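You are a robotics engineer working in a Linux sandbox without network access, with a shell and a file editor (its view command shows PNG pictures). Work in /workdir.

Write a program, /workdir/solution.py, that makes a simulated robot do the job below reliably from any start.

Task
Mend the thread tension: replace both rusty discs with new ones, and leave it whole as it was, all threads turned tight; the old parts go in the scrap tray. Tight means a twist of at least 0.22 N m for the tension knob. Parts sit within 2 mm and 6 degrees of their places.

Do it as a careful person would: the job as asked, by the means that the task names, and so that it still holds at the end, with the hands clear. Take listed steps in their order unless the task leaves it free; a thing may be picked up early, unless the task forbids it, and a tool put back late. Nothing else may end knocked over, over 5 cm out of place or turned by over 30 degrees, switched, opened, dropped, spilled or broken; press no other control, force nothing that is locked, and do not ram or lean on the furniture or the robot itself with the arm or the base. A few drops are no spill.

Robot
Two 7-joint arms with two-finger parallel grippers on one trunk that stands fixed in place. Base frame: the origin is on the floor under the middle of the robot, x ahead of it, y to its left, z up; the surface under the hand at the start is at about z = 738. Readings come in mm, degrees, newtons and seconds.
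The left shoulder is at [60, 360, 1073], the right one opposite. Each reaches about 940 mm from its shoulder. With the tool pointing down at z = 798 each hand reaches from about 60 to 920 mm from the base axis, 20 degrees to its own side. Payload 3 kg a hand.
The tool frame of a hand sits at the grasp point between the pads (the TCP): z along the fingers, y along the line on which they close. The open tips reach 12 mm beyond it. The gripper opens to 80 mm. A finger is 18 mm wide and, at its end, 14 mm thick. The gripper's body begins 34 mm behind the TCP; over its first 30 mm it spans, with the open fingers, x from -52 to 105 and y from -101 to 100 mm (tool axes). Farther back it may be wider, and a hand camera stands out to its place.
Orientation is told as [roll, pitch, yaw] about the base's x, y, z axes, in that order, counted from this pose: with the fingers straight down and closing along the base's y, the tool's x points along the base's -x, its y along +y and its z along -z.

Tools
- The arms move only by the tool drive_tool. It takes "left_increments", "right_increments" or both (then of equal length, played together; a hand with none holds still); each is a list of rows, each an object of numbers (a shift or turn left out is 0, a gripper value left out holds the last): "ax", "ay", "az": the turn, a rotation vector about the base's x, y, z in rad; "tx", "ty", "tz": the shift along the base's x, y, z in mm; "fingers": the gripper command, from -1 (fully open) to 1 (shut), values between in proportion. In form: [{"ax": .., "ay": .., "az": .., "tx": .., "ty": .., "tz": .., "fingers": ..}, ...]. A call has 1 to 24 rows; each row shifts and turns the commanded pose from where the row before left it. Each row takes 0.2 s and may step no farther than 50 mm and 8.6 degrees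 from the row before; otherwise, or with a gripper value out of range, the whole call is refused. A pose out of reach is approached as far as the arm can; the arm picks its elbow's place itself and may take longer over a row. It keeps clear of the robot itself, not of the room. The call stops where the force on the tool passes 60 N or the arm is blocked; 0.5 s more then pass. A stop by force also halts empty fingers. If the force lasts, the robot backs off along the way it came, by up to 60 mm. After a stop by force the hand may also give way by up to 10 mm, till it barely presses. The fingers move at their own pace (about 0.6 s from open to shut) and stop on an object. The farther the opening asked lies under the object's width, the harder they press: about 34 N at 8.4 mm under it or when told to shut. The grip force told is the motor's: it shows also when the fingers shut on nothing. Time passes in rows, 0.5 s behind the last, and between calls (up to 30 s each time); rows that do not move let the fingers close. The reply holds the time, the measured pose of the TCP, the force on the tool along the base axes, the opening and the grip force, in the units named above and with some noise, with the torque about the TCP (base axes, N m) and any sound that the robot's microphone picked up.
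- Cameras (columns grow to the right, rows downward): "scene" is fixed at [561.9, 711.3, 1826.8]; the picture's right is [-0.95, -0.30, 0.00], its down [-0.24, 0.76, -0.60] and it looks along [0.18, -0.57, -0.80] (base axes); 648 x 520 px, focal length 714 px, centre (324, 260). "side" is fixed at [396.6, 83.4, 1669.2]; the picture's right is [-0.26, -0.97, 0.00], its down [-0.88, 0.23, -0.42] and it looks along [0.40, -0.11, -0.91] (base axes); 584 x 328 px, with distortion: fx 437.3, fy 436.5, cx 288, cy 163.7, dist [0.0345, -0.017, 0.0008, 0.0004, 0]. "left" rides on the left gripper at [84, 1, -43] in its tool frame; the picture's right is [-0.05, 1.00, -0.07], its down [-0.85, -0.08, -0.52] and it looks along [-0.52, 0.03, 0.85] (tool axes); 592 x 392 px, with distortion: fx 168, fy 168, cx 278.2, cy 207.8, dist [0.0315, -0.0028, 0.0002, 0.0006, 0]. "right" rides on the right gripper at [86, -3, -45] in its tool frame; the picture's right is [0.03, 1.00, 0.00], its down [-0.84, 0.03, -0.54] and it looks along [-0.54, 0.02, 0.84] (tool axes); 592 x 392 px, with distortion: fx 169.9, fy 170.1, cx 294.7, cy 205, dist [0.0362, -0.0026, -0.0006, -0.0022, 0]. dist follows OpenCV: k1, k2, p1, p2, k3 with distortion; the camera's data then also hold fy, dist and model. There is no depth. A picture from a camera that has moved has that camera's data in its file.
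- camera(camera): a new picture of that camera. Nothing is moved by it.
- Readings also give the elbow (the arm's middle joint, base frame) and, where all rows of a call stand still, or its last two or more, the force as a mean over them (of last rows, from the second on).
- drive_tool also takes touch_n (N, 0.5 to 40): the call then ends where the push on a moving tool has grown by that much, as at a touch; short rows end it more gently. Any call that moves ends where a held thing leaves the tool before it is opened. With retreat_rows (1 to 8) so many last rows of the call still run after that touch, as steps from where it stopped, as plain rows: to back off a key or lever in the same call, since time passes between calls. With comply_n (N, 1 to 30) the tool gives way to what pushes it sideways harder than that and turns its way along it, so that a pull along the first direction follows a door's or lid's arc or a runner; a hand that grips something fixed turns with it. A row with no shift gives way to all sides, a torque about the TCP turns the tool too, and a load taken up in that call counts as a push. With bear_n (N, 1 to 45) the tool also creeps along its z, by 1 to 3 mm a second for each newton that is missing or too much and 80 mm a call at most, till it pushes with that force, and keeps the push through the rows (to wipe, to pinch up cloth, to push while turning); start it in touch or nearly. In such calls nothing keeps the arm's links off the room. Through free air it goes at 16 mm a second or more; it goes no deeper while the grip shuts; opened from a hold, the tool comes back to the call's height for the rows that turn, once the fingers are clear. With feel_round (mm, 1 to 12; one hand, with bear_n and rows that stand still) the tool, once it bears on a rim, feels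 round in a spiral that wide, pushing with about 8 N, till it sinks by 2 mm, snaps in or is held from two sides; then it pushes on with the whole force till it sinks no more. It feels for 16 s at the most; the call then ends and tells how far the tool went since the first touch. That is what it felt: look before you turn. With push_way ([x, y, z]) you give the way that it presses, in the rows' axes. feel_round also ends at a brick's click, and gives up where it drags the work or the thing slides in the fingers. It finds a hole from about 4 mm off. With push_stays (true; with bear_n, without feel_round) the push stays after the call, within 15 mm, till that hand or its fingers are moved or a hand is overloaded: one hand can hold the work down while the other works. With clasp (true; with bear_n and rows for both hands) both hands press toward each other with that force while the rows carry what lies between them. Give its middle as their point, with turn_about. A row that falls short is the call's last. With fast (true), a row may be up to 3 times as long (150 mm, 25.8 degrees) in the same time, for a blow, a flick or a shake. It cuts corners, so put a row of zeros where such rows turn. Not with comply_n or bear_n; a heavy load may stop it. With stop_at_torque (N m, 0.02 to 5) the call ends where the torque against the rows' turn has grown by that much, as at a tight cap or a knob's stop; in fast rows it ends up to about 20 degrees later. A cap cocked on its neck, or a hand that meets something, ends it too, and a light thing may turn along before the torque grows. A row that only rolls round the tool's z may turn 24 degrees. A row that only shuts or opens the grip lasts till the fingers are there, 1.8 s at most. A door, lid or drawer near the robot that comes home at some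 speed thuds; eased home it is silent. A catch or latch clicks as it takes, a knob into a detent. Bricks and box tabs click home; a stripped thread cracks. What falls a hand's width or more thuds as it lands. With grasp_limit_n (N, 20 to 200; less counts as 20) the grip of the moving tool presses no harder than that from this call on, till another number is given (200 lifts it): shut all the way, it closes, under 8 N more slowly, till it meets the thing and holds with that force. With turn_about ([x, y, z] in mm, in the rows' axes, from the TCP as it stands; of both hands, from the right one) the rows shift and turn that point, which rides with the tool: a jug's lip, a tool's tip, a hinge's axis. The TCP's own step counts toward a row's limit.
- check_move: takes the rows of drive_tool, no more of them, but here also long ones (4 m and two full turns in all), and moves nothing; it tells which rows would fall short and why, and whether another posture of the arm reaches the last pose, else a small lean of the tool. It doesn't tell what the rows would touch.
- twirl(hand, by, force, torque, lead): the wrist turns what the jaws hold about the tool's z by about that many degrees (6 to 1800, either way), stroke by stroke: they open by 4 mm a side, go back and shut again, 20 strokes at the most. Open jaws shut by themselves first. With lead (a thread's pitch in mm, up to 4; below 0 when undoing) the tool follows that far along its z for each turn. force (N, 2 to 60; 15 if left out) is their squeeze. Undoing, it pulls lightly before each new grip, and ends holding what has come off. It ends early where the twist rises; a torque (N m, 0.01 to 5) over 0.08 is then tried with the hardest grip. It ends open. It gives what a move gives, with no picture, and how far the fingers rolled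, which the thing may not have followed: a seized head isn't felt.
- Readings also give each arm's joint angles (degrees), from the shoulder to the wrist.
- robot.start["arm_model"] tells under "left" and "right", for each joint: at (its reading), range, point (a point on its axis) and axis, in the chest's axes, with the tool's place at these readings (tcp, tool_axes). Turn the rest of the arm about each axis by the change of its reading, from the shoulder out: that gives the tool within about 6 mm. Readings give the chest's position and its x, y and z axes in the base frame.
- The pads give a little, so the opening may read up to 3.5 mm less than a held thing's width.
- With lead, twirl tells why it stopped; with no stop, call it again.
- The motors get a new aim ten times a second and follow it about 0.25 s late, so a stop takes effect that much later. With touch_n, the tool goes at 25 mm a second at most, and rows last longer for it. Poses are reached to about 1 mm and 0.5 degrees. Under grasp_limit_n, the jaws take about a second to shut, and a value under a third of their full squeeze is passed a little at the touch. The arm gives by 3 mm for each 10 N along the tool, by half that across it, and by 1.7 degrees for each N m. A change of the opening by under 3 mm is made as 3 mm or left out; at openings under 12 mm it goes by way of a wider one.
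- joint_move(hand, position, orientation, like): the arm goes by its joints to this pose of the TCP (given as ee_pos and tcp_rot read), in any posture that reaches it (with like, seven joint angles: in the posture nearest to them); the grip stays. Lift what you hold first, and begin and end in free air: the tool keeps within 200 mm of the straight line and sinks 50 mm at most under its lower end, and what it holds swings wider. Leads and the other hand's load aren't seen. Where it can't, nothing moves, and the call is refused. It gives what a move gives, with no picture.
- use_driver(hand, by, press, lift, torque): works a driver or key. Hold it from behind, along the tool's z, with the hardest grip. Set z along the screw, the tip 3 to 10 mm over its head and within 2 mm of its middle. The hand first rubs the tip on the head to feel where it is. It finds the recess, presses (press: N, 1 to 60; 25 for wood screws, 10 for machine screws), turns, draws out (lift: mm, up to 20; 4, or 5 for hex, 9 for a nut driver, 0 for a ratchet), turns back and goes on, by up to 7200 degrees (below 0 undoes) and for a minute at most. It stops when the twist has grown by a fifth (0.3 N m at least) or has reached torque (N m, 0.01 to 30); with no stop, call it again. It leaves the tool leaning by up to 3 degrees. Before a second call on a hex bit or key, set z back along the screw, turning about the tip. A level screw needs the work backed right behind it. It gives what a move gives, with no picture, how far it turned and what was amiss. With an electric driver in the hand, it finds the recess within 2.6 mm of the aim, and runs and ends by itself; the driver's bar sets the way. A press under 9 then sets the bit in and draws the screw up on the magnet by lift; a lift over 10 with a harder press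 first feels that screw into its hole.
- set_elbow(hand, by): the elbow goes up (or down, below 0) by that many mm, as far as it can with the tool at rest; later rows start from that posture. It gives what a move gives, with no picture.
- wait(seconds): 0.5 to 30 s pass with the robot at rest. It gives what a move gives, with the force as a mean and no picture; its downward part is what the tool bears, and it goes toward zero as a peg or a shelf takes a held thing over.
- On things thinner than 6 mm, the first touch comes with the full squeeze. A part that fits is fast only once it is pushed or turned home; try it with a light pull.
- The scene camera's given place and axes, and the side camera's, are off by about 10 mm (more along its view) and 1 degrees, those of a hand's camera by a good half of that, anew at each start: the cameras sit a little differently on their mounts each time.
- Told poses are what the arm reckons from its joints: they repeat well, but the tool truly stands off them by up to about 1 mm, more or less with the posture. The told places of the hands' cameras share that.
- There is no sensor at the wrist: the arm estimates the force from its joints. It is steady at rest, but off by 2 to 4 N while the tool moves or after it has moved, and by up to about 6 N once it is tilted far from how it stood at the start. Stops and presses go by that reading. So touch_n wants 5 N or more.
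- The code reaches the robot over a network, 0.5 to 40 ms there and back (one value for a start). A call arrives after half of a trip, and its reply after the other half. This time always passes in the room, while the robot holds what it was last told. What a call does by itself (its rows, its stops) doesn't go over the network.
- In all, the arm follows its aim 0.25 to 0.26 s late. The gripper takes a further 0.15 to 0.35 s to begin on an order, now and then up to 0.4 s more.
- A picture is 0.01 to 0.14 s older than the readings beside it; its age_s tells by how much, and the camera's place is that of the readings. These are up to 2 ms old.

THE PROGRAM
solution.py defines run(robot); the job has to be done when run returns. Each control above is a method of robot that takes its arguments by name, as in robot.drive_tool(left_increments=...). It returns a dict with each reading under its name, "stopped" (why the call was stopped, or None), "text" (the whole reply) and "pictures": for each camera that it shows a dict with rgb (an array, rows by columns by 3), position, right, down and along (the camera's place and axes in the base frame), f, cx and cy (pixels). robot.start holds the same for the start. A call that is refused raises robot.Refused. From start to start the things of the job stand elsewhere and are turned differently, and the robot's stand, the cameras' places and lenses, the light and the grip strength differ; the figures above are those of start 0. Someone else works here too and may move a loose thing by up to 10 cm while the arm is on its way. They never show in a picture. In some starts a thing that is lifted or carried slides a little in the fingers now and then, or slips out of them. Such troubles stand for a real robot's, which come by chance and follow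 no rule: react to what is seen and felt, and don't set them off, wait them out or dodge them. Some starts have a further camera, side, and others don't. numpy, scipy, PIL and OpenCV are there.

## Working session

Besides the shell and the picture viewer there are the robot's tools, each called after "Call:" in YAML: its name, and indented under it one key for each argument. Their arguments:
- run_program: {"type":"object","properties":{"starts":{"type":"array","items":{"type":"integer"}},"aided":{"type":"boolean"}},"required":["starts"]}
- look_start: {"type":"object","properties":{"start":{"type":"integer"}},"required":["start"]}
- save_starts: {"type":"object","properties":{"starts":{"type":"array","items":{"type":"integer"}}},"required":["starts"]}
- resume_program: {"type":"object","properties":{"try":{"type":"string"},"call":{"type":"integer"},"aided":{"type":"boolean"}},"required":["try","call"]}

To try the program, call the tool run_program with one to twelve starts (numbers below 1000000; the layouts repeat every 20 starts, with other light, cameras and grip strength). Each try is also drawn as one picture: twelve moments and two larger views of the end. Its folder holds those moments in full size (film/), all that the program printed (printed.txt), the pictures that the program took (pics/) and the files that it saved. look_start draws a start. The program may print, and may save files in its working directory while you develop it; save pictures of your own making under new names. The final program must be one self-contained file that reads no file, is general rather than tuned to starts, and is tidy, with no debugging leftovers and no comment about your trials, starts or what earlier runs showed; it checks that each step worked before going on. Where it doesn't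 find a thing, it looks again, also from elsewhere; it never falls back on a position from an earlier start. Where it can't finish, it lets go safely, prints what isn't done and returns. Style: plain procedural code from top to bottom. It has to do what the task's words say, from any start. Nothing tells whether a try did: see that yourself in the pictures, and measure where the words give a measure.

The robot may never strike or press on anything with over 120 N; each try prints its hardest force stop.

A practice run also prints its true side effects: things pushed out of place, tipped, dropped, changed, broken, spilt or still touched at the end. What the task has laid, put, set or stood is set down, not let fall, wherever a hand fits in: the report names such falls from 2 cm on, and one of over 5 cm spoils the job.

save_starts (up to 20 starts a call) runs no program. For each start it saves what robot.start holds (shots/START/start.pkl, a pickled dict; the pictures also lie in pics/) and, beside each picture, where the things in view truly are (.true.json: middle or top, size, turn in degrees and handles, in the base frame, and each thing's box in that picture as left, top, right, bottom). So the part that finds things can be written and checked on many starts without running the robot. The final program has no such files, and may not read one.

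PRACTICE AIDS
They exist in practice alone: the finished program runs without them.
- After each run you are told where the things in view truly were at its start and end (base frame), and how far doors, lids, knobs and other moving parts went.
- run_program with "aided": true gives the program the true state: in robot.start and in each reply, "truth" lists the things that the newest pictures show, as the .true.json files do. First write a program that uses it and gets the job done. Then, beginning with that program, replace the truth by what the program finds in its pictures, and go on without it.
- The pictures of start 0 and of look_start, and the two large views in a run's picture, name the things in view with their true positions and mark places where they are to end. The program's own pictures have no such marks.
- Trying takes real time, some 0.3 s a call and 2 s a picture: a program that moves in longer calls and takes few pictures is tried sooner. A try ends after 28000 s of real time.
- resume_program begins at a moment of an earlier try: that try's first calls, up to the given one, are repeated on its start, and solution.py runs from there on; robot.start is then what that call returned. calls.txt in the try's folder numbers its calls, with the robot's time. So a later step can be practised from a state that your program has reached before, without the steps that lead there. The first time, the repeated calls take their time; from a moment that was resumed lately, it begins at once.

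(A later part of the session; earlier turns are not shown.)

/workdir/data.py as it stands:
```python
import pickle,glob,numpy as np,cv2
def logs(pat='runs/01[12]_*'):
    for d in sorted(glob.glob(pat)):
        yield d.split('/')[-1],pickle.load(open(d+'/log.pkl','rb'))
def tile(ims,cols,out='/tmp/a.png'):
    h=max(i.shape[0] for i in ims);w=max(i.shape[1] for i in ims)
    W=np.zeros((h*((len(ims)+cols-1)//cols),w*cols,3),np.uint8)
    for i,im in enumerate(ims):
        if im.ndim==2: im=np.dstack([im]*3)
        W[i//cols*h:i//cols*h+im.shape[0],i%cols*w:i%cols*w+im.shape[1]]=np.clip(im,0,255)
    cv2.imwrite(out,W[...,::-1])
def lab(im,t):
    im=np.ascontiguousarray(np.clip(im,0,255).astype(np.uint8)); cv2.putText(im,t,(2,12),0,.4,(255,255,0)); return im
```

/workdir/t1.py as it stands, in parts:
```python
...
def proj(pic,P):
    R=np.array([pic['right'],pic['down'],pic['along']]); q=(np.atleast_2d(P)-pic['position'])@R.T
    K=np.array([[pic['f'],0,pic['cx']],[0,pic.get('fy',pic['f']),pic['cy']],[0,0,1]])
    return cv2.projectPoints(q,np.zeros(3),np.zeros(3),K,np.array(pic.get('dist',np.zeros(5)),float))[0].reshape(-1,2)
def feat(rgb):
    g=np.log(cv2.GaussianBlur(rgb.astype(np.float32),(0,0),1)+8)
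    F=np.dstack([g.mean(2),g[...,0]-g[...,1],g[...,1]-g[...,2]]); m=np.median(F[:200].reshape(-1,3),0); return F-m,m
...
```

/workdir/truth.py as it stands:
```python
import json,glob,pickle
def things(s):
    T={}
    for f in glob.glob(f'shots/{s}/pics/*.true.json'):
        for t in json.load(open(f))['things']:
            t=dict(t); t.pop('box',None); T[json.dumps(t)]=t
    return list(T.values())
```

View /workdir/runs/012_start1/film.png

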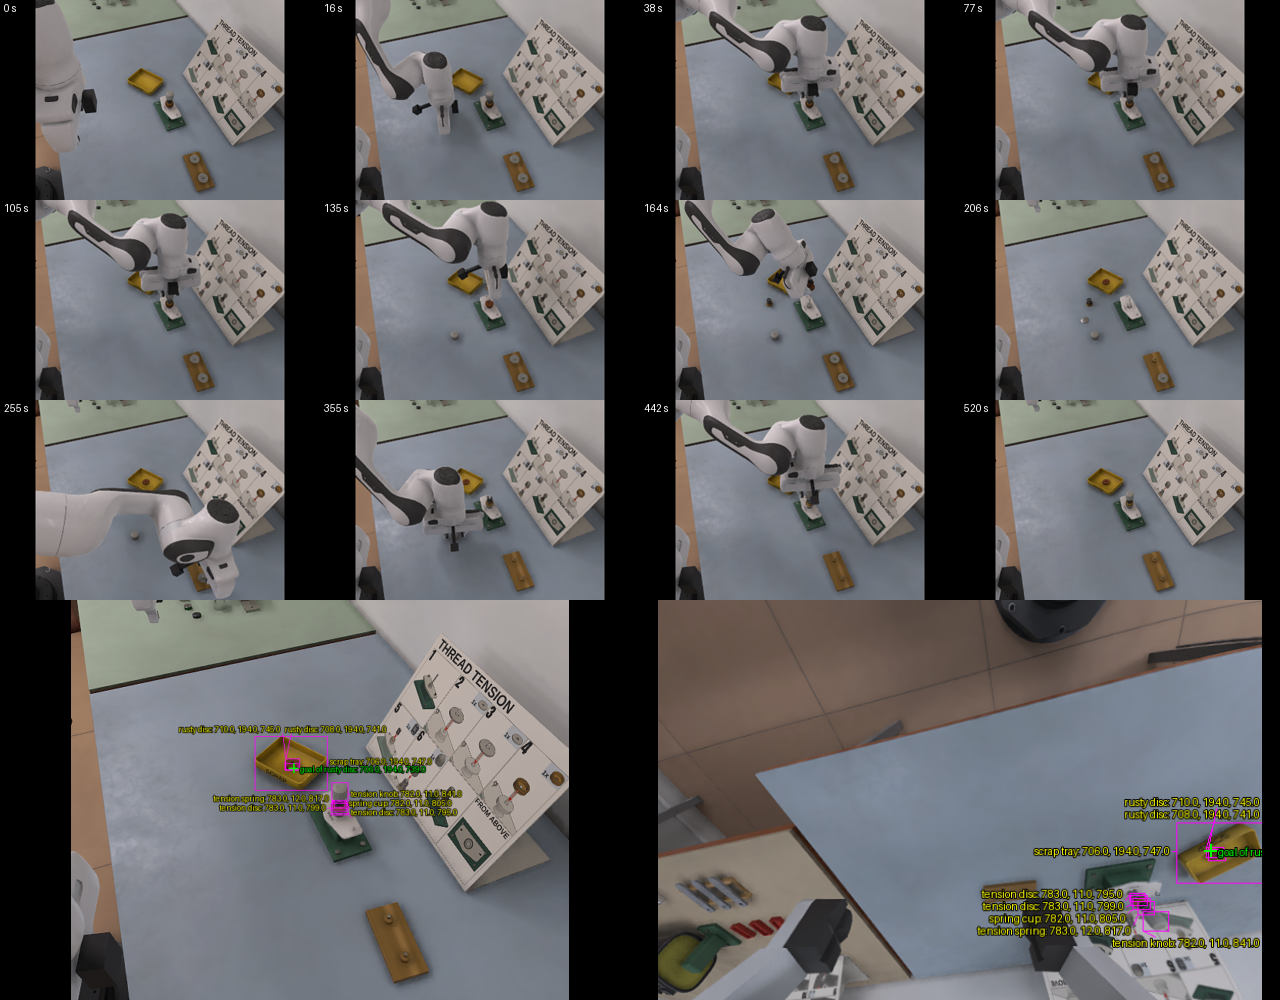

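```bash
cd /workdir && cat > v1.py <<'E'
from data import *
ims=[]
for n,L in list(logs())[:6]:
    for e in L:
        if e['tag'] in('home','survey'): ims.append(lab(e['pic']['rgb'],n+e['tag']+e['h']))
tile(ims[:12],3)
n,L=next(logs())
print([(e['tag'],e['h']) for e in L])
for t in L[3]['truth']: print(t)
print({k:v for k,v in L[3]['pic'].items() if k!='rgb'})
E
python3 v1.py
```

```text
[('home', 'left'), ('home', 'right'), ('scene', 'scene'), ('survey', 'right'), ('fingers', 'right'), ('fingers', 'right'), ('fingers', 'right'), ('stack', 'right'), ('lifted', 'right'), ('carried', 'right'), ('put', 'right'), ('noknob', 'right'), ('lifted', 'right'), ('carried', 'right'), ('put', 'right'), ('nocup', 'right'), ('leaned', 'right'), ('off', 'right'), ('scene', 'scene'), ('carried', 'right'), ('put', 'right'), ('bare', 'right'), ('pegs', 'right'), ('peg', 'right'), ('gripped', 'right'), ('lifted', 'right'), ('carried', 'right'), ('put', 'right'), ('prepick', 'right'), ('gripped', 'right'), ('over', 'right'), ('placed', 'right'), ('pegs', 'right'), ('peg', 'right'), ('gripped', 'right'), ('lifted', 'right'), ('carried', 'right'), ('put', 'right'), ('prepick', 'right'), ('gripped', 'right'), ('over', 'right'), ('placed', 'right'), ('prepick', 'right'), ('gripped', 'right'), ('over', 'right'), ('placed', 'right'), ('prepick', 'right'), ('gripped', 'right'), ('over', 'right'), ('end', 'right')]
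{'name': 'tension disc', 'centre': [582.0, -224.0, 756.0], 'size': [34.0, 34.0, 4.0], 'yaw': -52.0, 'tilt': 0, 'foot_top_z': [753.0, 758.0]}
{'name': 'tension disc', 'centre': [614.0, -292.0, 756.0], 'size': [34.0, 34.0, 4.0], 'yaw': 96.0, 'tilt': 0, 'foot_top_z': [753.0, 758.0]}
{'name': 'spring cup', 'centre': [674.0, -66.0, 810.0], 'size': [29.0, 29.0, 10.0], 'yaw': -84.0, 'tilt': 0, 'foot_top_z': [805.0, 814.0]}
{'name': 'tension spring', 'centre': [674.0, -66.0, 823.0], 'size': [21.0, 21.0, 28.0], 'yaw': -84.0, 'tilt': 0, 'foot_top_z': [809.0, 837.0]}
{'name': 'tension knob', 'centre': [674.0, -66.0, 851.0], 'size': [33.0, 33.0, 25.0], 'yaw': -146.0, 'tilt': 0, 'foot_top_z': [839.0, 863.0]}
{'name': 'rusty disc', 'centre': [674.0, -66.0, 798.0], 'size': [34.0, 34.0, 4.0], 'yaw': -84.0, 'tilt': 0, 'foot_top_z': [796.0, 800.0]}
{'name': 'rusty disc', 'centre': [674.0, -66.0, 803.0], 'size': [34.0, 34.0, 4.0], 'yaw': -84.0, 'tilt': 0, 'foot_top_z': [800.0, 805.0]}
{'name': 'scrap tray', 'top': [634.0, 147.0, 736.0], 'size': [120.0, 89.0], 'yaw': -104.0}
{'name': 'peg board', 'centre': [598.0, -258.0, 747.0], 'size': [139.0, 64.0, 30.0], 'yaw': -65.0, 'tilt': 0, 'foot_top_z': [732.0, 762.0]}
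{'name': 'scrap tray', 'centre': [634.0, 147.0, 744.0], 'size': [126.0, 94.0, 24.0], 'yaw': -104.0, 'tilt': 0, 'foot_top_z': [732.0, 757.0]}
{'name': 'leaflet', 'centre': [899.0, -25.0, 859.0], 'size': [401.0, 184.0, 253.0], 'yaw': -89.0, 'tilt': 0, 'foot_top_z': [732.0, 985.0]}
{'position': array([463.3, -62.5, 978.3]), 'right': array([-0.0326,  0.9941, -0.1041]), 'down': array([0.8379, 0.0839, 0.5393]), 'along': array([ 0.5449, -0.0696, -0.8357]), 'f': 169.6, 'cx': 305.0, 'cy': 200.9, 'fy': 169.8, 'dist': array([ 0.0415, -0.0031,  0.0011, -0.0005,  0.    ]), 'model': 'radial', 'age_s': 0.052}
```

View /tmp/a.png

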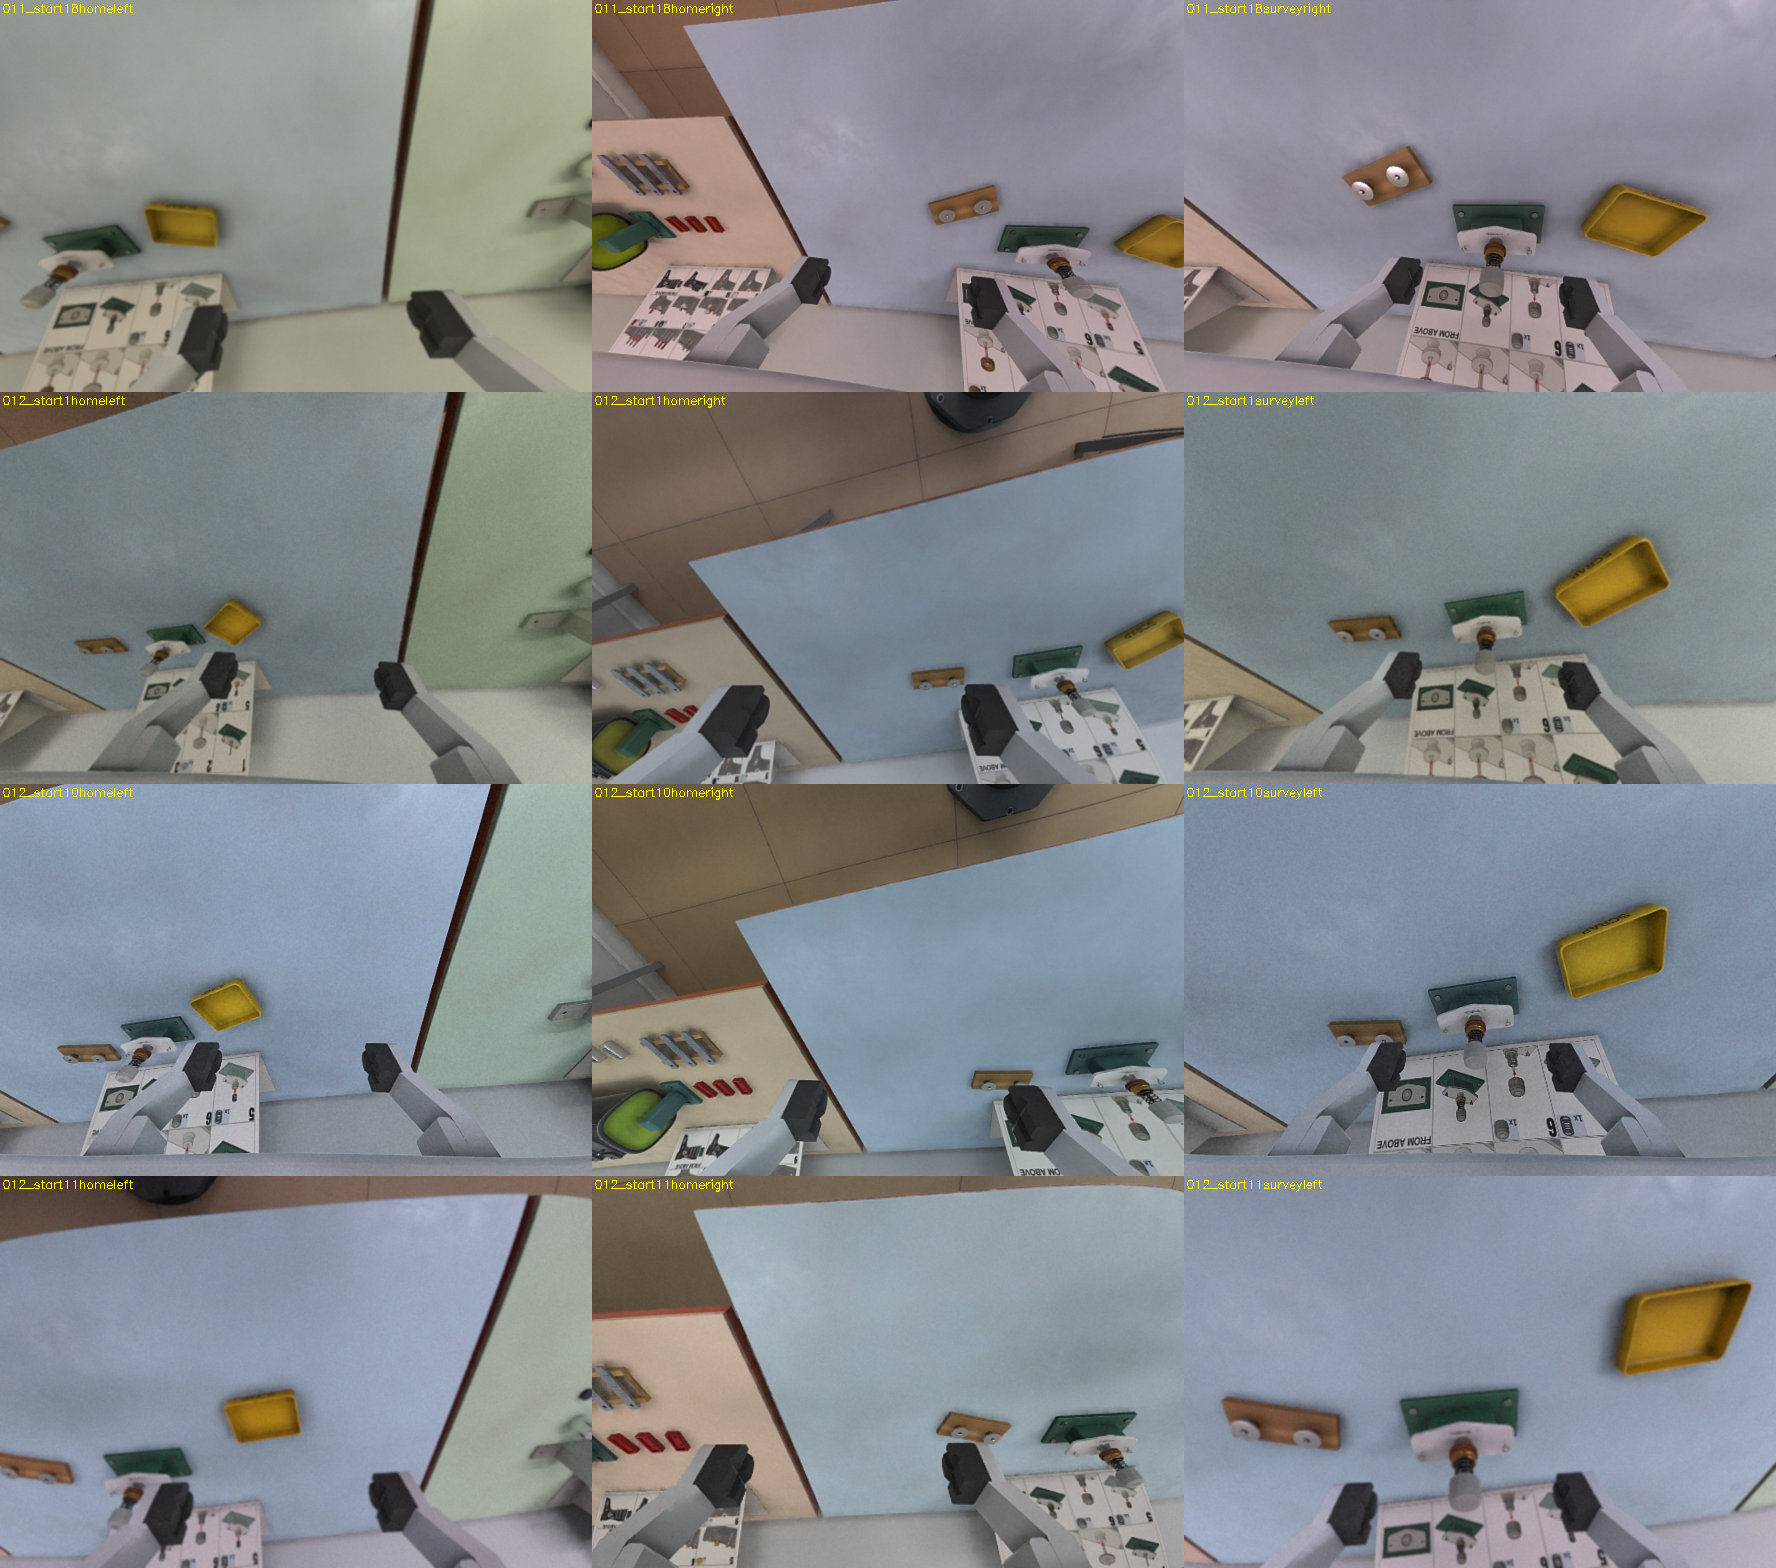

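```bash
cd /workdir && cat > v1.py <<'E'
from data import *
ims=[]
for n,L in list(logs())[1:5]:
    for tag,i in (('fingers',0),('fingers',1),('stack',0),('peg',0),('prepick',-1)):
        e=[e for e in L if e['tag']==tag][i]; ims.append(lab(e['pic']['rgb'][90:370,120:480],n+e['tag']+e['h']))
tile(ims,5)
E
python3 v1.py
```

```text
(no output)
```

View /tmp/a.png

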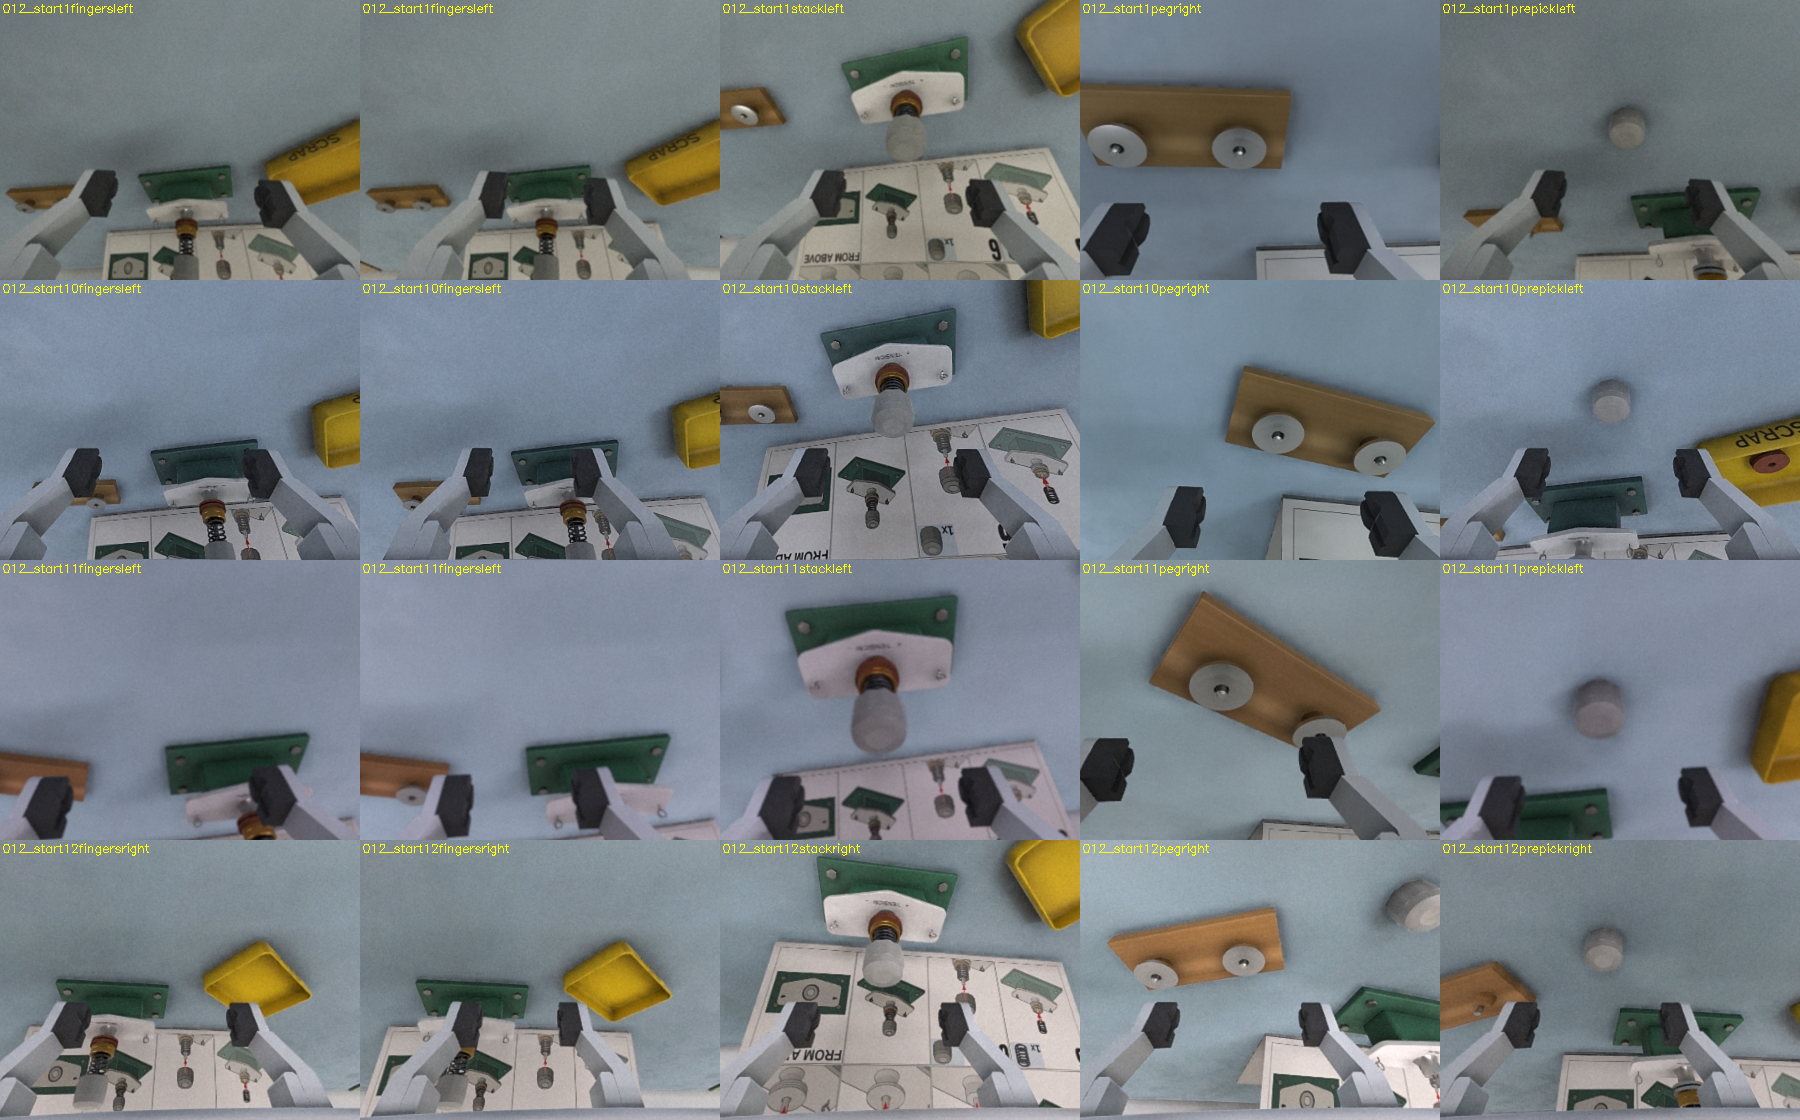

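```bash
cd /workdir && cat > t2.py <<'E'
from data import *
from t1 import proj,feat
import collections
S=collections.defaultdict(list)
def T(e,n): return [t for t in e['truth'] if t['name']==n and 'centre' in t]
def samp(e,F,P,k):
    for u,v in proj(e['pic'],np.array(P,float)):
        if 0<u<590 and 0<v<390: S[k].append(F[int(v),int(u)])
for n,L in logs():
    tab=T(L[3],'scrap tray')[0]['foot_top_z'][0]
    for e in L:
        if e['h']=='scene': continue
        F,m=feat(e['pic']['rgb'])
        if e['tag']=='survey':
            t=T(e,'scrap tray')[0]; samp(e,F,[t['centre']],'tray')
        if e['tag']=='stack':
            t=T(e,'rusty disc')[0]; s=(T(e,'tension knob')[0]['foot_top_z'][1]-tab)/114
            samp(e,F,[np.array(t['centre'])-[14*s,0,0]],'rust'); samp(e,F,[[t['centre'][0]-25,t['centre'][1],tab+5]],'green'); samp(e,F,[[t['centre'][0],t['centre'][1]+25,tab+44*s]],'plate')
        if e['tag']=='peg':
            t=T(e,'peg board')[0]; samp(e,F,[t['centre']],'wood')
            t=min(T(e,'tension disc'),key=lambda t:np.linalg.norm(np.array(t['centre'])-e['now'][e['h']+'_ee_pos'])); samp(e,F,[np.array(t['centre'])+d for d in([-9,0,2],[0,9,2],[0,-9,2])],'pegdisc')
        if e['tag'] in('prepick','put'):
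            p=e['now'][e['h']+'_ee_pos']
            for t in e['truth']:
                if 'centre' in t and np.linalg.norm(np.array(t['centre'][:2])-p[:2])<8:
                    c=np.array(t['centre'])
                    D={'tension disc':([-9,0,2],[0,9,2],[0,-9,2]),'rusty disc':([-9,0,2],[0,9,2]),'tension knob':([0,0,11],[-15,0,0]),'spring cup':([-13,0,0],),'tension spring':([0,0,0],)}.get(t['name'],())
                    if D: samp(e,F,[c+d for d in D],t['name'])
np.set_printoptions(precision=2,suppress=True)
for k,v in S.items():
    v=np.array(v); v=np.c_[v,v[:,1]+v[:,2]]
    print(k,len(v),*[(a,np.percentile(v[:,i],[0,10,50,90,100])) for i,a in enumerate(['L','rg','gb','warm'])],sep='\n   ')
E
python3 t2.py | sed 's/array//'
```

```text
tray
   13
   ('L', ([-0.57, -0.52, -0.31, -0.21, -0.14]))
   ('rg', ([0.22, 0.26, 0.28, 0.33, 0.36]))
   ('gb', ([0.99, 1.06, 1.19, 1.3 , 1.62]))
   ('warm', ([1.21, 1.36, 1.48, 1.57, 1.91]))
rust
   13
   ('L', ([-1.13, -1.05, -0.87, -0.01,  0.2 ]))
   ('rg', ([0.08, 0.09, 0.51, 0.56, 0.61]))
   ('gb', ([0.04, 0.07, 0.3 , 0.39, 0.48]))
   ('warm', ([0.14, 0.18, 0.84, 0.95, 0.99]))
green
   13
   ('L', ([-1.24, -1.22, -1.  , -0.7 , -0.58]))
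   ('rg', ([-0.38, -0.36, -0.29, -0.23, -0.2 ]))
   ('gb', ([0.06, 0.11, 0.2 , 0.29, 0.33]))
   ('warm', ([-0.27, -0.22, -0.07, -0.01,  0.04]))
plate
   13
   ('L', ([-0.08, -0.07,  0.11,  0.27,  0.34]))
   ('rg', ([0.05, 0.06, 0.1 , 0.12, 0.13]))
   ('gb', ([0.04, 0.05, 0.08, 0.1 , 0.11]))
   ('warm', ([0.13, 0.13, 0.17, 0.2 , 0.2 ]))
tension knob
   48
   ('L', ([-0.52, -0.48, -0.28, -0.07, -0.02]))
   ('rg', ([-0.  ,  0.02,  0.07,  0.1 ,  0.12]))
   ('gb', ([-0.  ,  0.03,  0.08,  0.11,  0.13]))
   ('warm', ([0.01, 0.06, 0.16, 0.19, 0.22]))
spring cup
   24
   ('L', ([-1.42, -1.36, -0.78, -0.36, -0.21]))
   ('rg', ([-0.02,  0.  ,  0.31,  0.36,  0.42]))
   ('gb', ([-0.01,  0.  ,  0.55,  0.68,  0.7 ]))
   ('warm', ([-0.02,  0.01,  0.88,  1.04,  1.11]))
tension spring
   24
   ('L', ([-1.43, -1.24, -0.93, -0.78, -0.69]))
   ('rg', ([0.02, 0.02, 0.05, 0.11, 0.17]))
   ('gb', ([-0.08, -0.04,  0.01,  0.05,  0.25]))
   ('warm', ([0.02, 0.03, 0.05, 0.12, 0.42]))
rusty disc
   56
   ('L', ([-1.62, -0.96, -0.77, -0.56, -0.13]))
   ('rg', ([0.14, 0.49, 0.57, 0.64, 0.7 ]))
   ('gb', ([0.03, 0.28, 0.36, 0.45, 1.4 ]))
   ('warm', ([0.17, 0.84, 0.96, 1.04, 1.68]))
wood
   24
   ('L', ([-0.73, -0.52, -0.42, -0.27, -0.21]))
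   ('rg', ([0.23, 0.28, 0.32, 0.37, 0.41]))
   ('gb', ([0.37, 0.41, 0.46, 0.51, 0.53]))
   ('warm', ([0.6 , 0.71, 0.78, 0.84, 0.93]))
pegdisc
   72
   ('L', ([-0.97, -0.6 , -0.27, -0.08, -0.  ]))
   ('rg', ([0.04, 0.05, 0.09, 0.21, 0.32]))
   ('gb', ([0.06, 0.08, 0.11, 0.18, 0.47]))
   ('warm', ([0.15, 0.17, 0.18, 0.38, 0.77]))
tension disc
   144
   ('L', ([-0.99, -0.39, -0.22, -0.1 , -0.04]))
   ('rg', ([-0.02,  0.02,  0.07,  0.1 ,  0.12]))
   ('gb', ([-0.01,  0.02,  0.1 ,  0.13,  0.14]))
   ('warm', ([-0.02,  0.04,  0.17,  0.21,  0.23]))
```

```bash
cd /workdir && cat > v1.py <<'E'
from data import *
from t1 import proj
ims=[]
def crop(e,P,t,r=40):
    u,v=proj(e['pic'],np.array(P,float))[0]
    im=cv2.getRectSubPix(e['pic']['rgb'],(2*r,2*r),(float(u),float(v))); return lab(cv2.resize(im,(240,240),interpolation=cv2.INTER_CUBIC),t)
for n,L in logs():
    if n[9:] not in('3','9','19','12','16','7'): continue
    for e in L:
        if e['h']=='scene': continue
        p=e['now'][e['h']+'_ee_pos']
        for t in e['truth']:
            if 'centre' not in t or t['name'] in('scrap tray','leaflet','peg board'): continue
            if e['tag']=='prepick' and np.linalg.norm(np.array(t['centre'][:2])-p[:2])<8 and t['name']!='tension spring' or t['tilt']>30 and e['tag'] in('end','drop'):
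                ims.append(crop(e,t['centre'],n[9:]+t['name']+str(t['tilt'])))
tile(ims,7)
E
python3 v1.py
```

```text
(no output)
```

View /tmp/a.png

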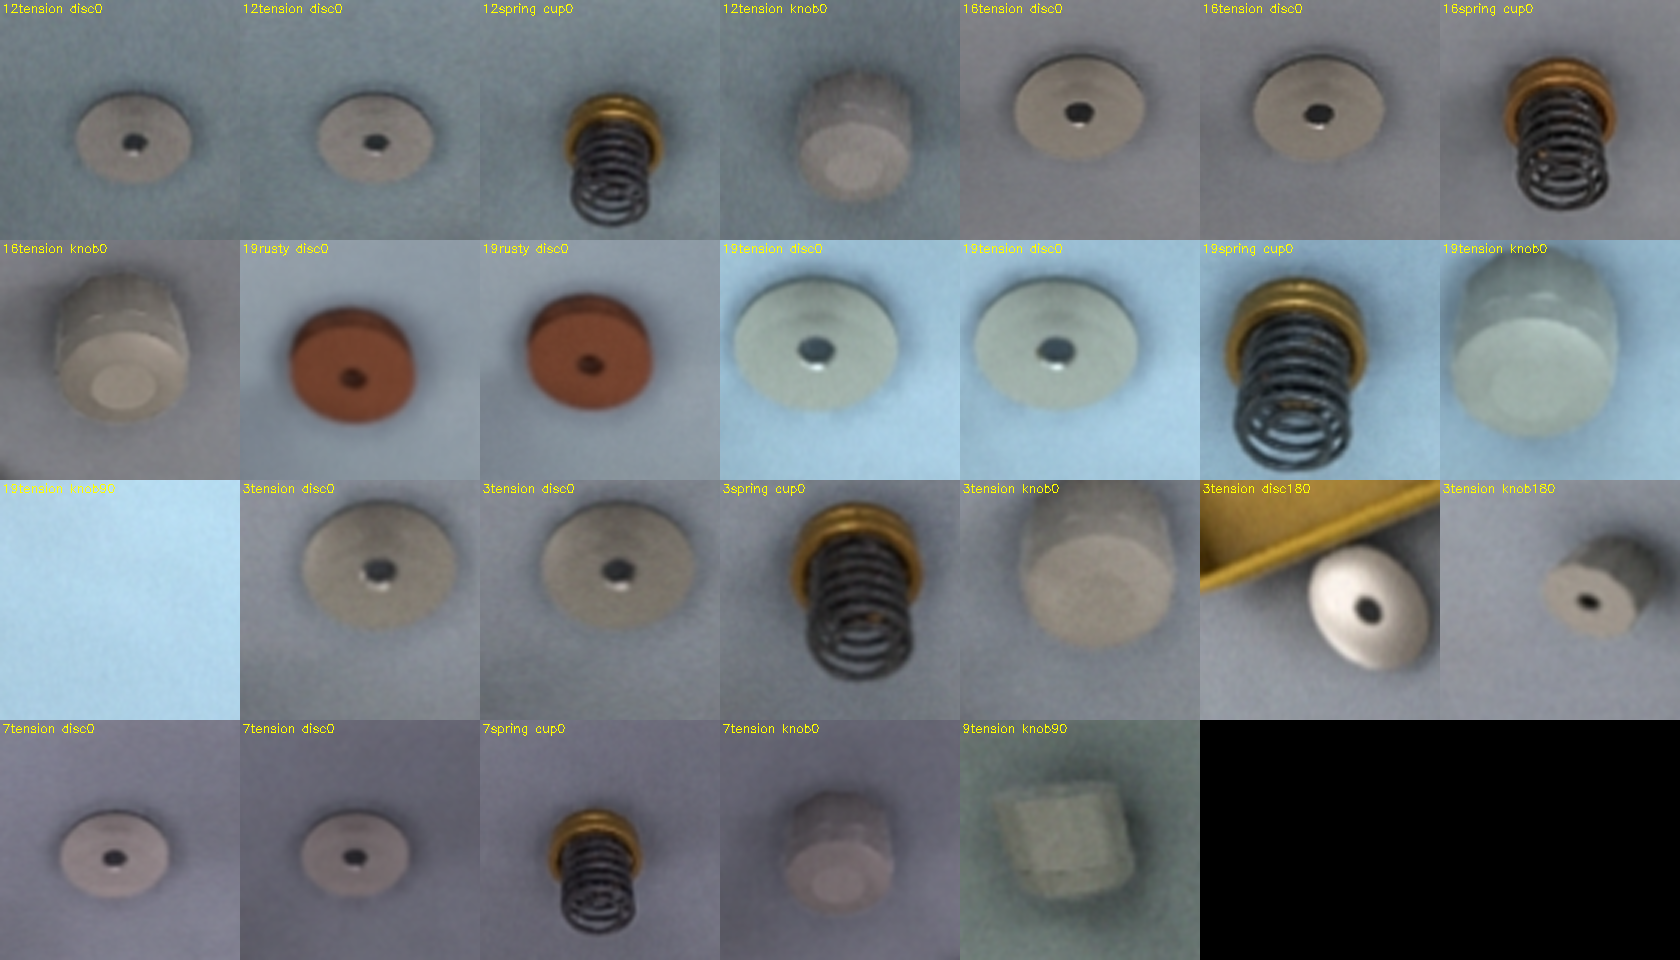

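```bash
cd /workdir && cat > t3.py <<'E'
from data import *
from scipy.spatial.transform import Rotation as Rot
from scipy.optimize import least_squares
from t1 import proj,feat
np.set_printoptions(precision=2,suppress=True,linewidth=200)
DOWN=np.diag([-1.,1,-1])
def T(e,n): return [t for t in e['truth'] if t['name']==n and 'centre' in t]
def pose(e): h=e['h']; return np.array(e['now'][h+'_ee_pos']),Rot.from_euler('xyz',e['now'][h+'_tcp_rot'],degrees=True).as_matrix()@DOWN
def rays(pic,uv):
    K=np.array([[pic['f'],0,pic['cx']],[0,pic.get('fy',pic['f']),pic['cy']],[0,0,1]])
    q=cv2.undistortPoints(np.array(uv,float).reshape(-1,1,2),K,np.array(pic['dist'],float)).reshape(-1,2)
    d=np.c_[q,np.ones(len(q))]@np.array([pic['right'],pic['down'],pic['along']]); return d/np.linalg.norm(d,axis=1)[:,None]
D=[];ims=[]
for n,L in logs():
    for h in('left','right'):
        E=[e for e in L if e['h']==h and abs(e['now'][h+'_finger_gap']-70)<1]
        if len(E)<3: continue
        Lm=np.percentile([feat(e['pic']['rgb'])[0][...,0] for e in E],75,axis=0)
        e=E[0]; p,R=pose(e); g=e['now'][h+'_finger_gap']
        P=np.array([[0,sg*(g/2+5),3] for sg in(-1,1)]); uv=proj(e['pic'],p+P@R.T)
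        m=cv2.morphologyEx((Lm<-.5).astype(np.uint8),cv2.MORPH_OPEN,np.ones((7,7)))
        k,lb,st,ce=cv2.connectedComponentsWithStats(m)
        ids=[1+np.argmin(np.linalg.norm(ce[1:]-u,axis=1)) for u in uv]
        d=rays(e['pic'],ce[ids])@R; c=(e['pic']['position']-p)@R
        obs=[]
        for e in E:
            if e['tag'] in('prepick','put','peg'):
                p,R=pose(e); F,_=feat(e['pic']['rgb'])
                for t in T(e,'tension disc'):
                    if np.linalg.norm(t['centre'][:2]-p[:2])<30:
                        u=proj(e['pic'],np.array(t['centre'],float))[0]; w=F[...,1]+F[...,2]
                        mm=cv2.morphologyEx(((w>.09)&(w<.45)).astype(np.uint8),cv2.MORPH_OPEN,np.ones((5,5)))
                        cs=[cv2.convexHull(x) for x in cv2.findContours(mm,cv2.RETR_EXTERNAL,cv2.CHAIN_APPROX_NONE)[0] if cv2.contourArea(x)>300]
                        cc=np.array([[M['m10']/M['m00'],M['m01']/M['m00']] for M in map(cv2.moments,cs)]); q=cc[np.argmin(np.linalg.norm(cc-u,axis=1))]
                        obs.append((rays(e['pic'],q)[0]@R,(np.array(t['centre'])-p)@R,e['tag']))
        D.append((n[9:]+h,c,d,g,obs,st[ids,4]/e['pic']['f']**2))
        ims.append(lab(np.dstack([128+Lm*100,128+Lm*100,128+Lm*100+m*100])[200:392,100:500],n+h))
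tile(ims,4)
pickle.dump(D,open('/tmp/cal.pkl','wb'))
def cam(d,g,m):
    A=np.zeros((3,3));b=np.zeros(3)
    for sg,r in zip((-1,1),d):
        Q=np.eye(3)-np.outer(r,r); A+=Q; b+=Q@np.array([m[0],sg*(g/2+m[1]),m[2]])
    return np.linalg.solve(A,b)
def err(c,obs): return np.array([(c+r*(P[2]-c[2])/r[2]-P)[:2] for r,P,t in obs]).reshape(-1,2)
def res(m): return np.concatenate([np.r_[err(cam(d,g,m),obs).ravel(),(cam(d,g,m)-c)/4] for n,c,d,g,obs,a in D])
m=least_squares(res,[0,5,3],loss='soft_l1').x; print(m)
for n,c,d,g,obs,a in D:
    if obs: print(n,a*100,'shift',cam(d,g,m)-c,'raw',np.median(err(c,obs),0),'cal',np.median(err(cam(d,g,m),obs),0),err(c,obs).std(0))
E
python3 t3.py
```

```text
[6.73 0.71 0.18]
18right [4.18 4.84] shift [-5.47 -0.04  1.72] raw [4.07 0.15] cal [-0.11  0.15] [0.26 0.07]
1left [4.26 4.83] shift [-6.18 -4.5   0.89] raw [6.24 4.91] cal [0.72 0.37] [0.15 0.01]
1right [8.23 6.84] shift [-8.   10.13  7.53] raw [  1.44 -10.88] cal [-0.56 -0.24] [0.46 0.44]
10left [0.16 4.31] shift [ 9.78  0.58 -6.57] raw [ 6.23 -3.92] cal [11.34 -3.26] [0.12 0.3 ]
10right [4.62 6.17] shift [-3.12  0.56  5.58] raw [-2.01  0.22] cal [-0.49  0.46] [0.26 0.32]
11left [4.34 3.86] shift [ 0.06  0.54 -0.54] raw [ 0.93 -1.09] cal [ 0.58 -0.54] [0.37 0.25]
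11right [4.49 3.68] shift [-1.3   3.3   2.12] raw [-0.1  -3.94] cal [ 0.54 -0.51] [0.31 0.16]
12right [3.25 2.58] shift [ 7.2  -3.92 -2.44] raw [-6.18  3.93] cal [-1.14 -0.02] [0.27 0.27]
14left [4.49 3.92] shift [1.21 1.05 1.68] raw [-2.27 -1.51] cal [ 0.25 -0.41] [0.25 0.3 ]
16left [4.83 5.24] shift [-10.42   0.49   9.88] raw [ 3.08 -0.4 ] cal [0.4 0.1] [1.32 0.24]
19right [7.73 6.08] shift [-11.47   5.03   9.45] raw [ 3.57 -5.22] cal [-0.5   0.13] [0.92 0.34]
2left [3.72 0.12] shift [-17.43  -4.27   2.19] raw [ 8.82 -6.27] cal [ -7.17 -10.42] [0.12 0.1 ]
2right [4.61 4.92] shift [6.98 2.17 1.45] raw [-6.8  -2.58] cal [ 1.48 -0.39] [0.39 0.05]
3left [2.86 3.06] shift [  1.71  -3.27 -12.29] raw [7.86 3.46] cal [0.69 0.32] [0.1  0.17]
3right [2.95 2.69] shift [ 12.46   1.8  -17.42] raw [ 2.57 -1.91] cal [-0.11 -0.21] [1.55 0.15]
5right [4.81 4.28] shift [-3.88 -5.32 -1.  ] raw [5.18 4.89] cal [ 0.62 -0.43] [0.16 0.14]
7left [5.02 6.95] shift [-5.62 -5.73  5.07] raw [1.17 7.08] cal [-0.21  0.69] [0.34 0.49]
7right [2.59 3.01] shift [ 5.93  0.84 -1.99] raw [-5.84 -1.7 ] cal [-1.53 -0.87] [0.17 0.25]
```

View /tmp/a.png

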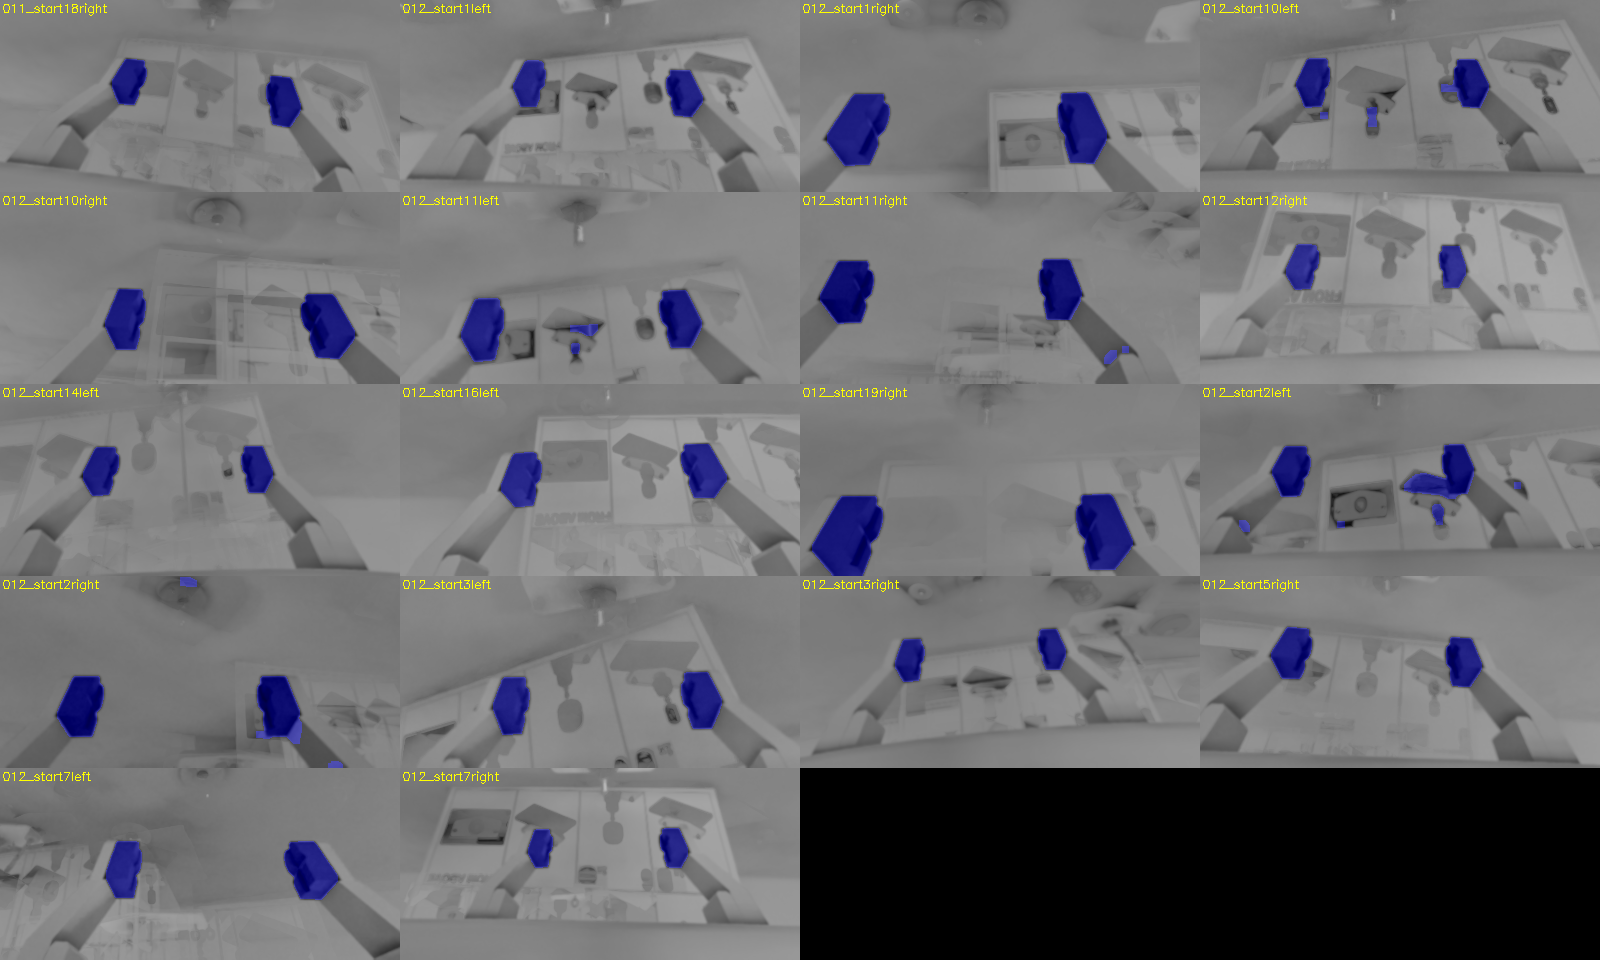

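```bash
cd /workdir && cat > v2.py <<'E'
from truth import *
import numpy as np
for s in range(20):
    T=things(s); g=lambda n:[t for t in T if t['name']==n and 'centre' in t][:1]
    print(s,*[(n[:4],[int(v) for v in t['centre'][:2]],int(t['yaw']),[int(v) for v in t['size'][:2]] if n[0] in 'sl' else '') for n in('tension knob','peg board','scrap tray','leaflet') for t in g(n)])
print(set(t['name'] for s in range(40) for t in things(s)))
E
python3 v2.py; python3 -c "import cv2,scipy,numpy;print(cv2.__version__,scipy.__version__,numpy.__version__)"; tail -12 runs/012_start1/printed.txt | cut -c1-900
```

```text
0 ('tens', [770, 15], 68, '') ('peg ', [786, -210], -83, '') ('scra', [761, 198], -133, [128, 97])
1 ('tens', [782, 11], 109, '') ('peg ', [840, -236], -80, '') ('scra', [706, 194], -43, [129, 100])
2 ('tens', [713, 101], -13, '') ('scra', [683, 275], -53, [125, 93])
3 ('tens', [728, 58], -79, '') ('peg ', [722, -189], -47, '') ('scra', [590, 205], -74, [122, 99])
4 ('tens', [786, -96], 141, '') ('peg ', [785, -275], -88, '') ('scra', [765, 106], -87, [129, 93])
5 ('tens', [668, -106], 157, '') ('peg ', [638, -302], -93, '') ('scra', [633, 74], -112, [122, 98])
6 ('tens', [724, 13], 4, '') ('peg ', [573, -201], -56, '') ('scra', [763, 265], -115, [121, 96])
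7 ('tens', [742, -100], -118, '') ('peg ', [709, 182], 111, '') ('scra', [626, -251], 52, [128, 95])
8 ('tens', [721, 28], -79, '')
9 ('tens', [714, 165], -36, '') ('peg ', [641, 23], -111, '') ('scra', [600, 322], -104, [122, 97])
10 ('tens', [748, 55], 55, '') ('peg ', [825, -147], -89, '') ('scra', [654, 241], -65, [121, 99])
11 ('tens', [783, 101], -86, '') ('peg ', [783, -143], -105, '') ('scra', [652, 355], -81, [126, 96])
12 ('tens', [659, -77], -48, '') ('peg ', [596, -307], -66, '') ('scra', [610, 115], -132, [120, 94]) ('leaf', [833, -22], -93, [410, 188])
13 ('tens', [767, -58], -92, '') ('peg ', [766, -203], -97, '') ('scra', [655, 173], -65, [121, 95])
14 ('tens', [616, 23], 58, '') ('peg ', [573, -270], -118, '') ('scra', [481, 229], -58, [128, 93]) ('leaf', [821, -75], -81, [450, 206])
15 ('tens', [637, -71], 59, '') ('peg ', [727, -268], -76, '') ('scra', [549, 189], -122, [128, 95]) ('leaf', [895, 45], -77, [389, 178])
16 ('tens', [756, 4], -100, '') ('peg ', [650, -158], -65, '') ('scra', [748, 223], -70, [123, 96])
17 ('tens', [672, -31], -50, '') ('peg ', [654, -192], -124, '') ('scra', [753, 173], -46, [130, 94])
18 ('tens', [674, -66], -146, '') ('peg ', [598, -258], -65, '') ('scra', [634, 147], -104, [126, 94]) ('leaf', [899, -25], -89, [401, 184])
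19 ('tens', [775, -123], -123, '') ('peg ', [659, -331], -104, '') ('scra', [742, 124], -104, [128, 96]) ('leaf', [1007, -12], -86, [450, 206])
{'scrap tray', 'tension disc', 'spring cup', 'rusty disc', 'peg board', 'tension spring', 'tension knob', 'leaflet'}
4.12.0 1.16.1 2.3.5
   down False -3.6
placed 312.9 gap 69.7 []
gripped 333.1 gap 24.8 [('ng cup', [-1, -1, 9], 0)]
over 337.3 gap 24.8 [('ng cup', [0, 0, 9], 0), ('spring', [-1, 0, -3], 0)]
   try 0 [0.2 0. ] False 3.2
   down False 1.0
placed 347.7 gap 69.7 [('ng cup', [0, 0, 83], 0), ('spring', [-1, 0, 70], 0)]
gripped 367.5 gap 28.6 [('n knob', [-1, 0, 6], 0)]
over 371.6 gap 28.6 [('n knob', [-1, 0, 5], 0)]
   try 0 [-0.5  0.1] True 11.5
0 [(-0.1, 28.6)] 1 [(-0.18, 28.2)] 2 [(-0.11, 28.2)] 3 [(-0.16, 28.2)] 4 [(-0.09, 28.2)] 5 [(-0.17, 28.2)] 6 [(-0.09, 28.2)] 7 [(-0.25, 28.2), (-0.11, 28.2), (-0.14, 28.2), (-0.17, 28.2)] 8 [(-0.19, 28.2), (-0.11, 28.2), (-0.08, 28.2), (-0.15, 28.2)] 9 [(-0.09, 28.2), (-0.26, 28.2), (-0.15, 28.2), (-0.13, 28.2)] 10 [(-0.14, 28.2), (-0.12, 28.2), (-0.12, 28.2), (-0.24, 28.2)] 11 [(-0.05, 28.2), (0.65, 28.2), (0.25, 28.2), (0.32, 28.9)] 
END [('n disc', [1.0, 0.0, -48.0], 0), ('n disc', [1.0, 0.0, -44.0], 0), ('ng cup', [0.0, 0.0, -38.0], 0), ('spring', [1.0, 1.0, -26.0], 0), ('n knob', [0.0, 0.0, -2.0], 0)]
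```

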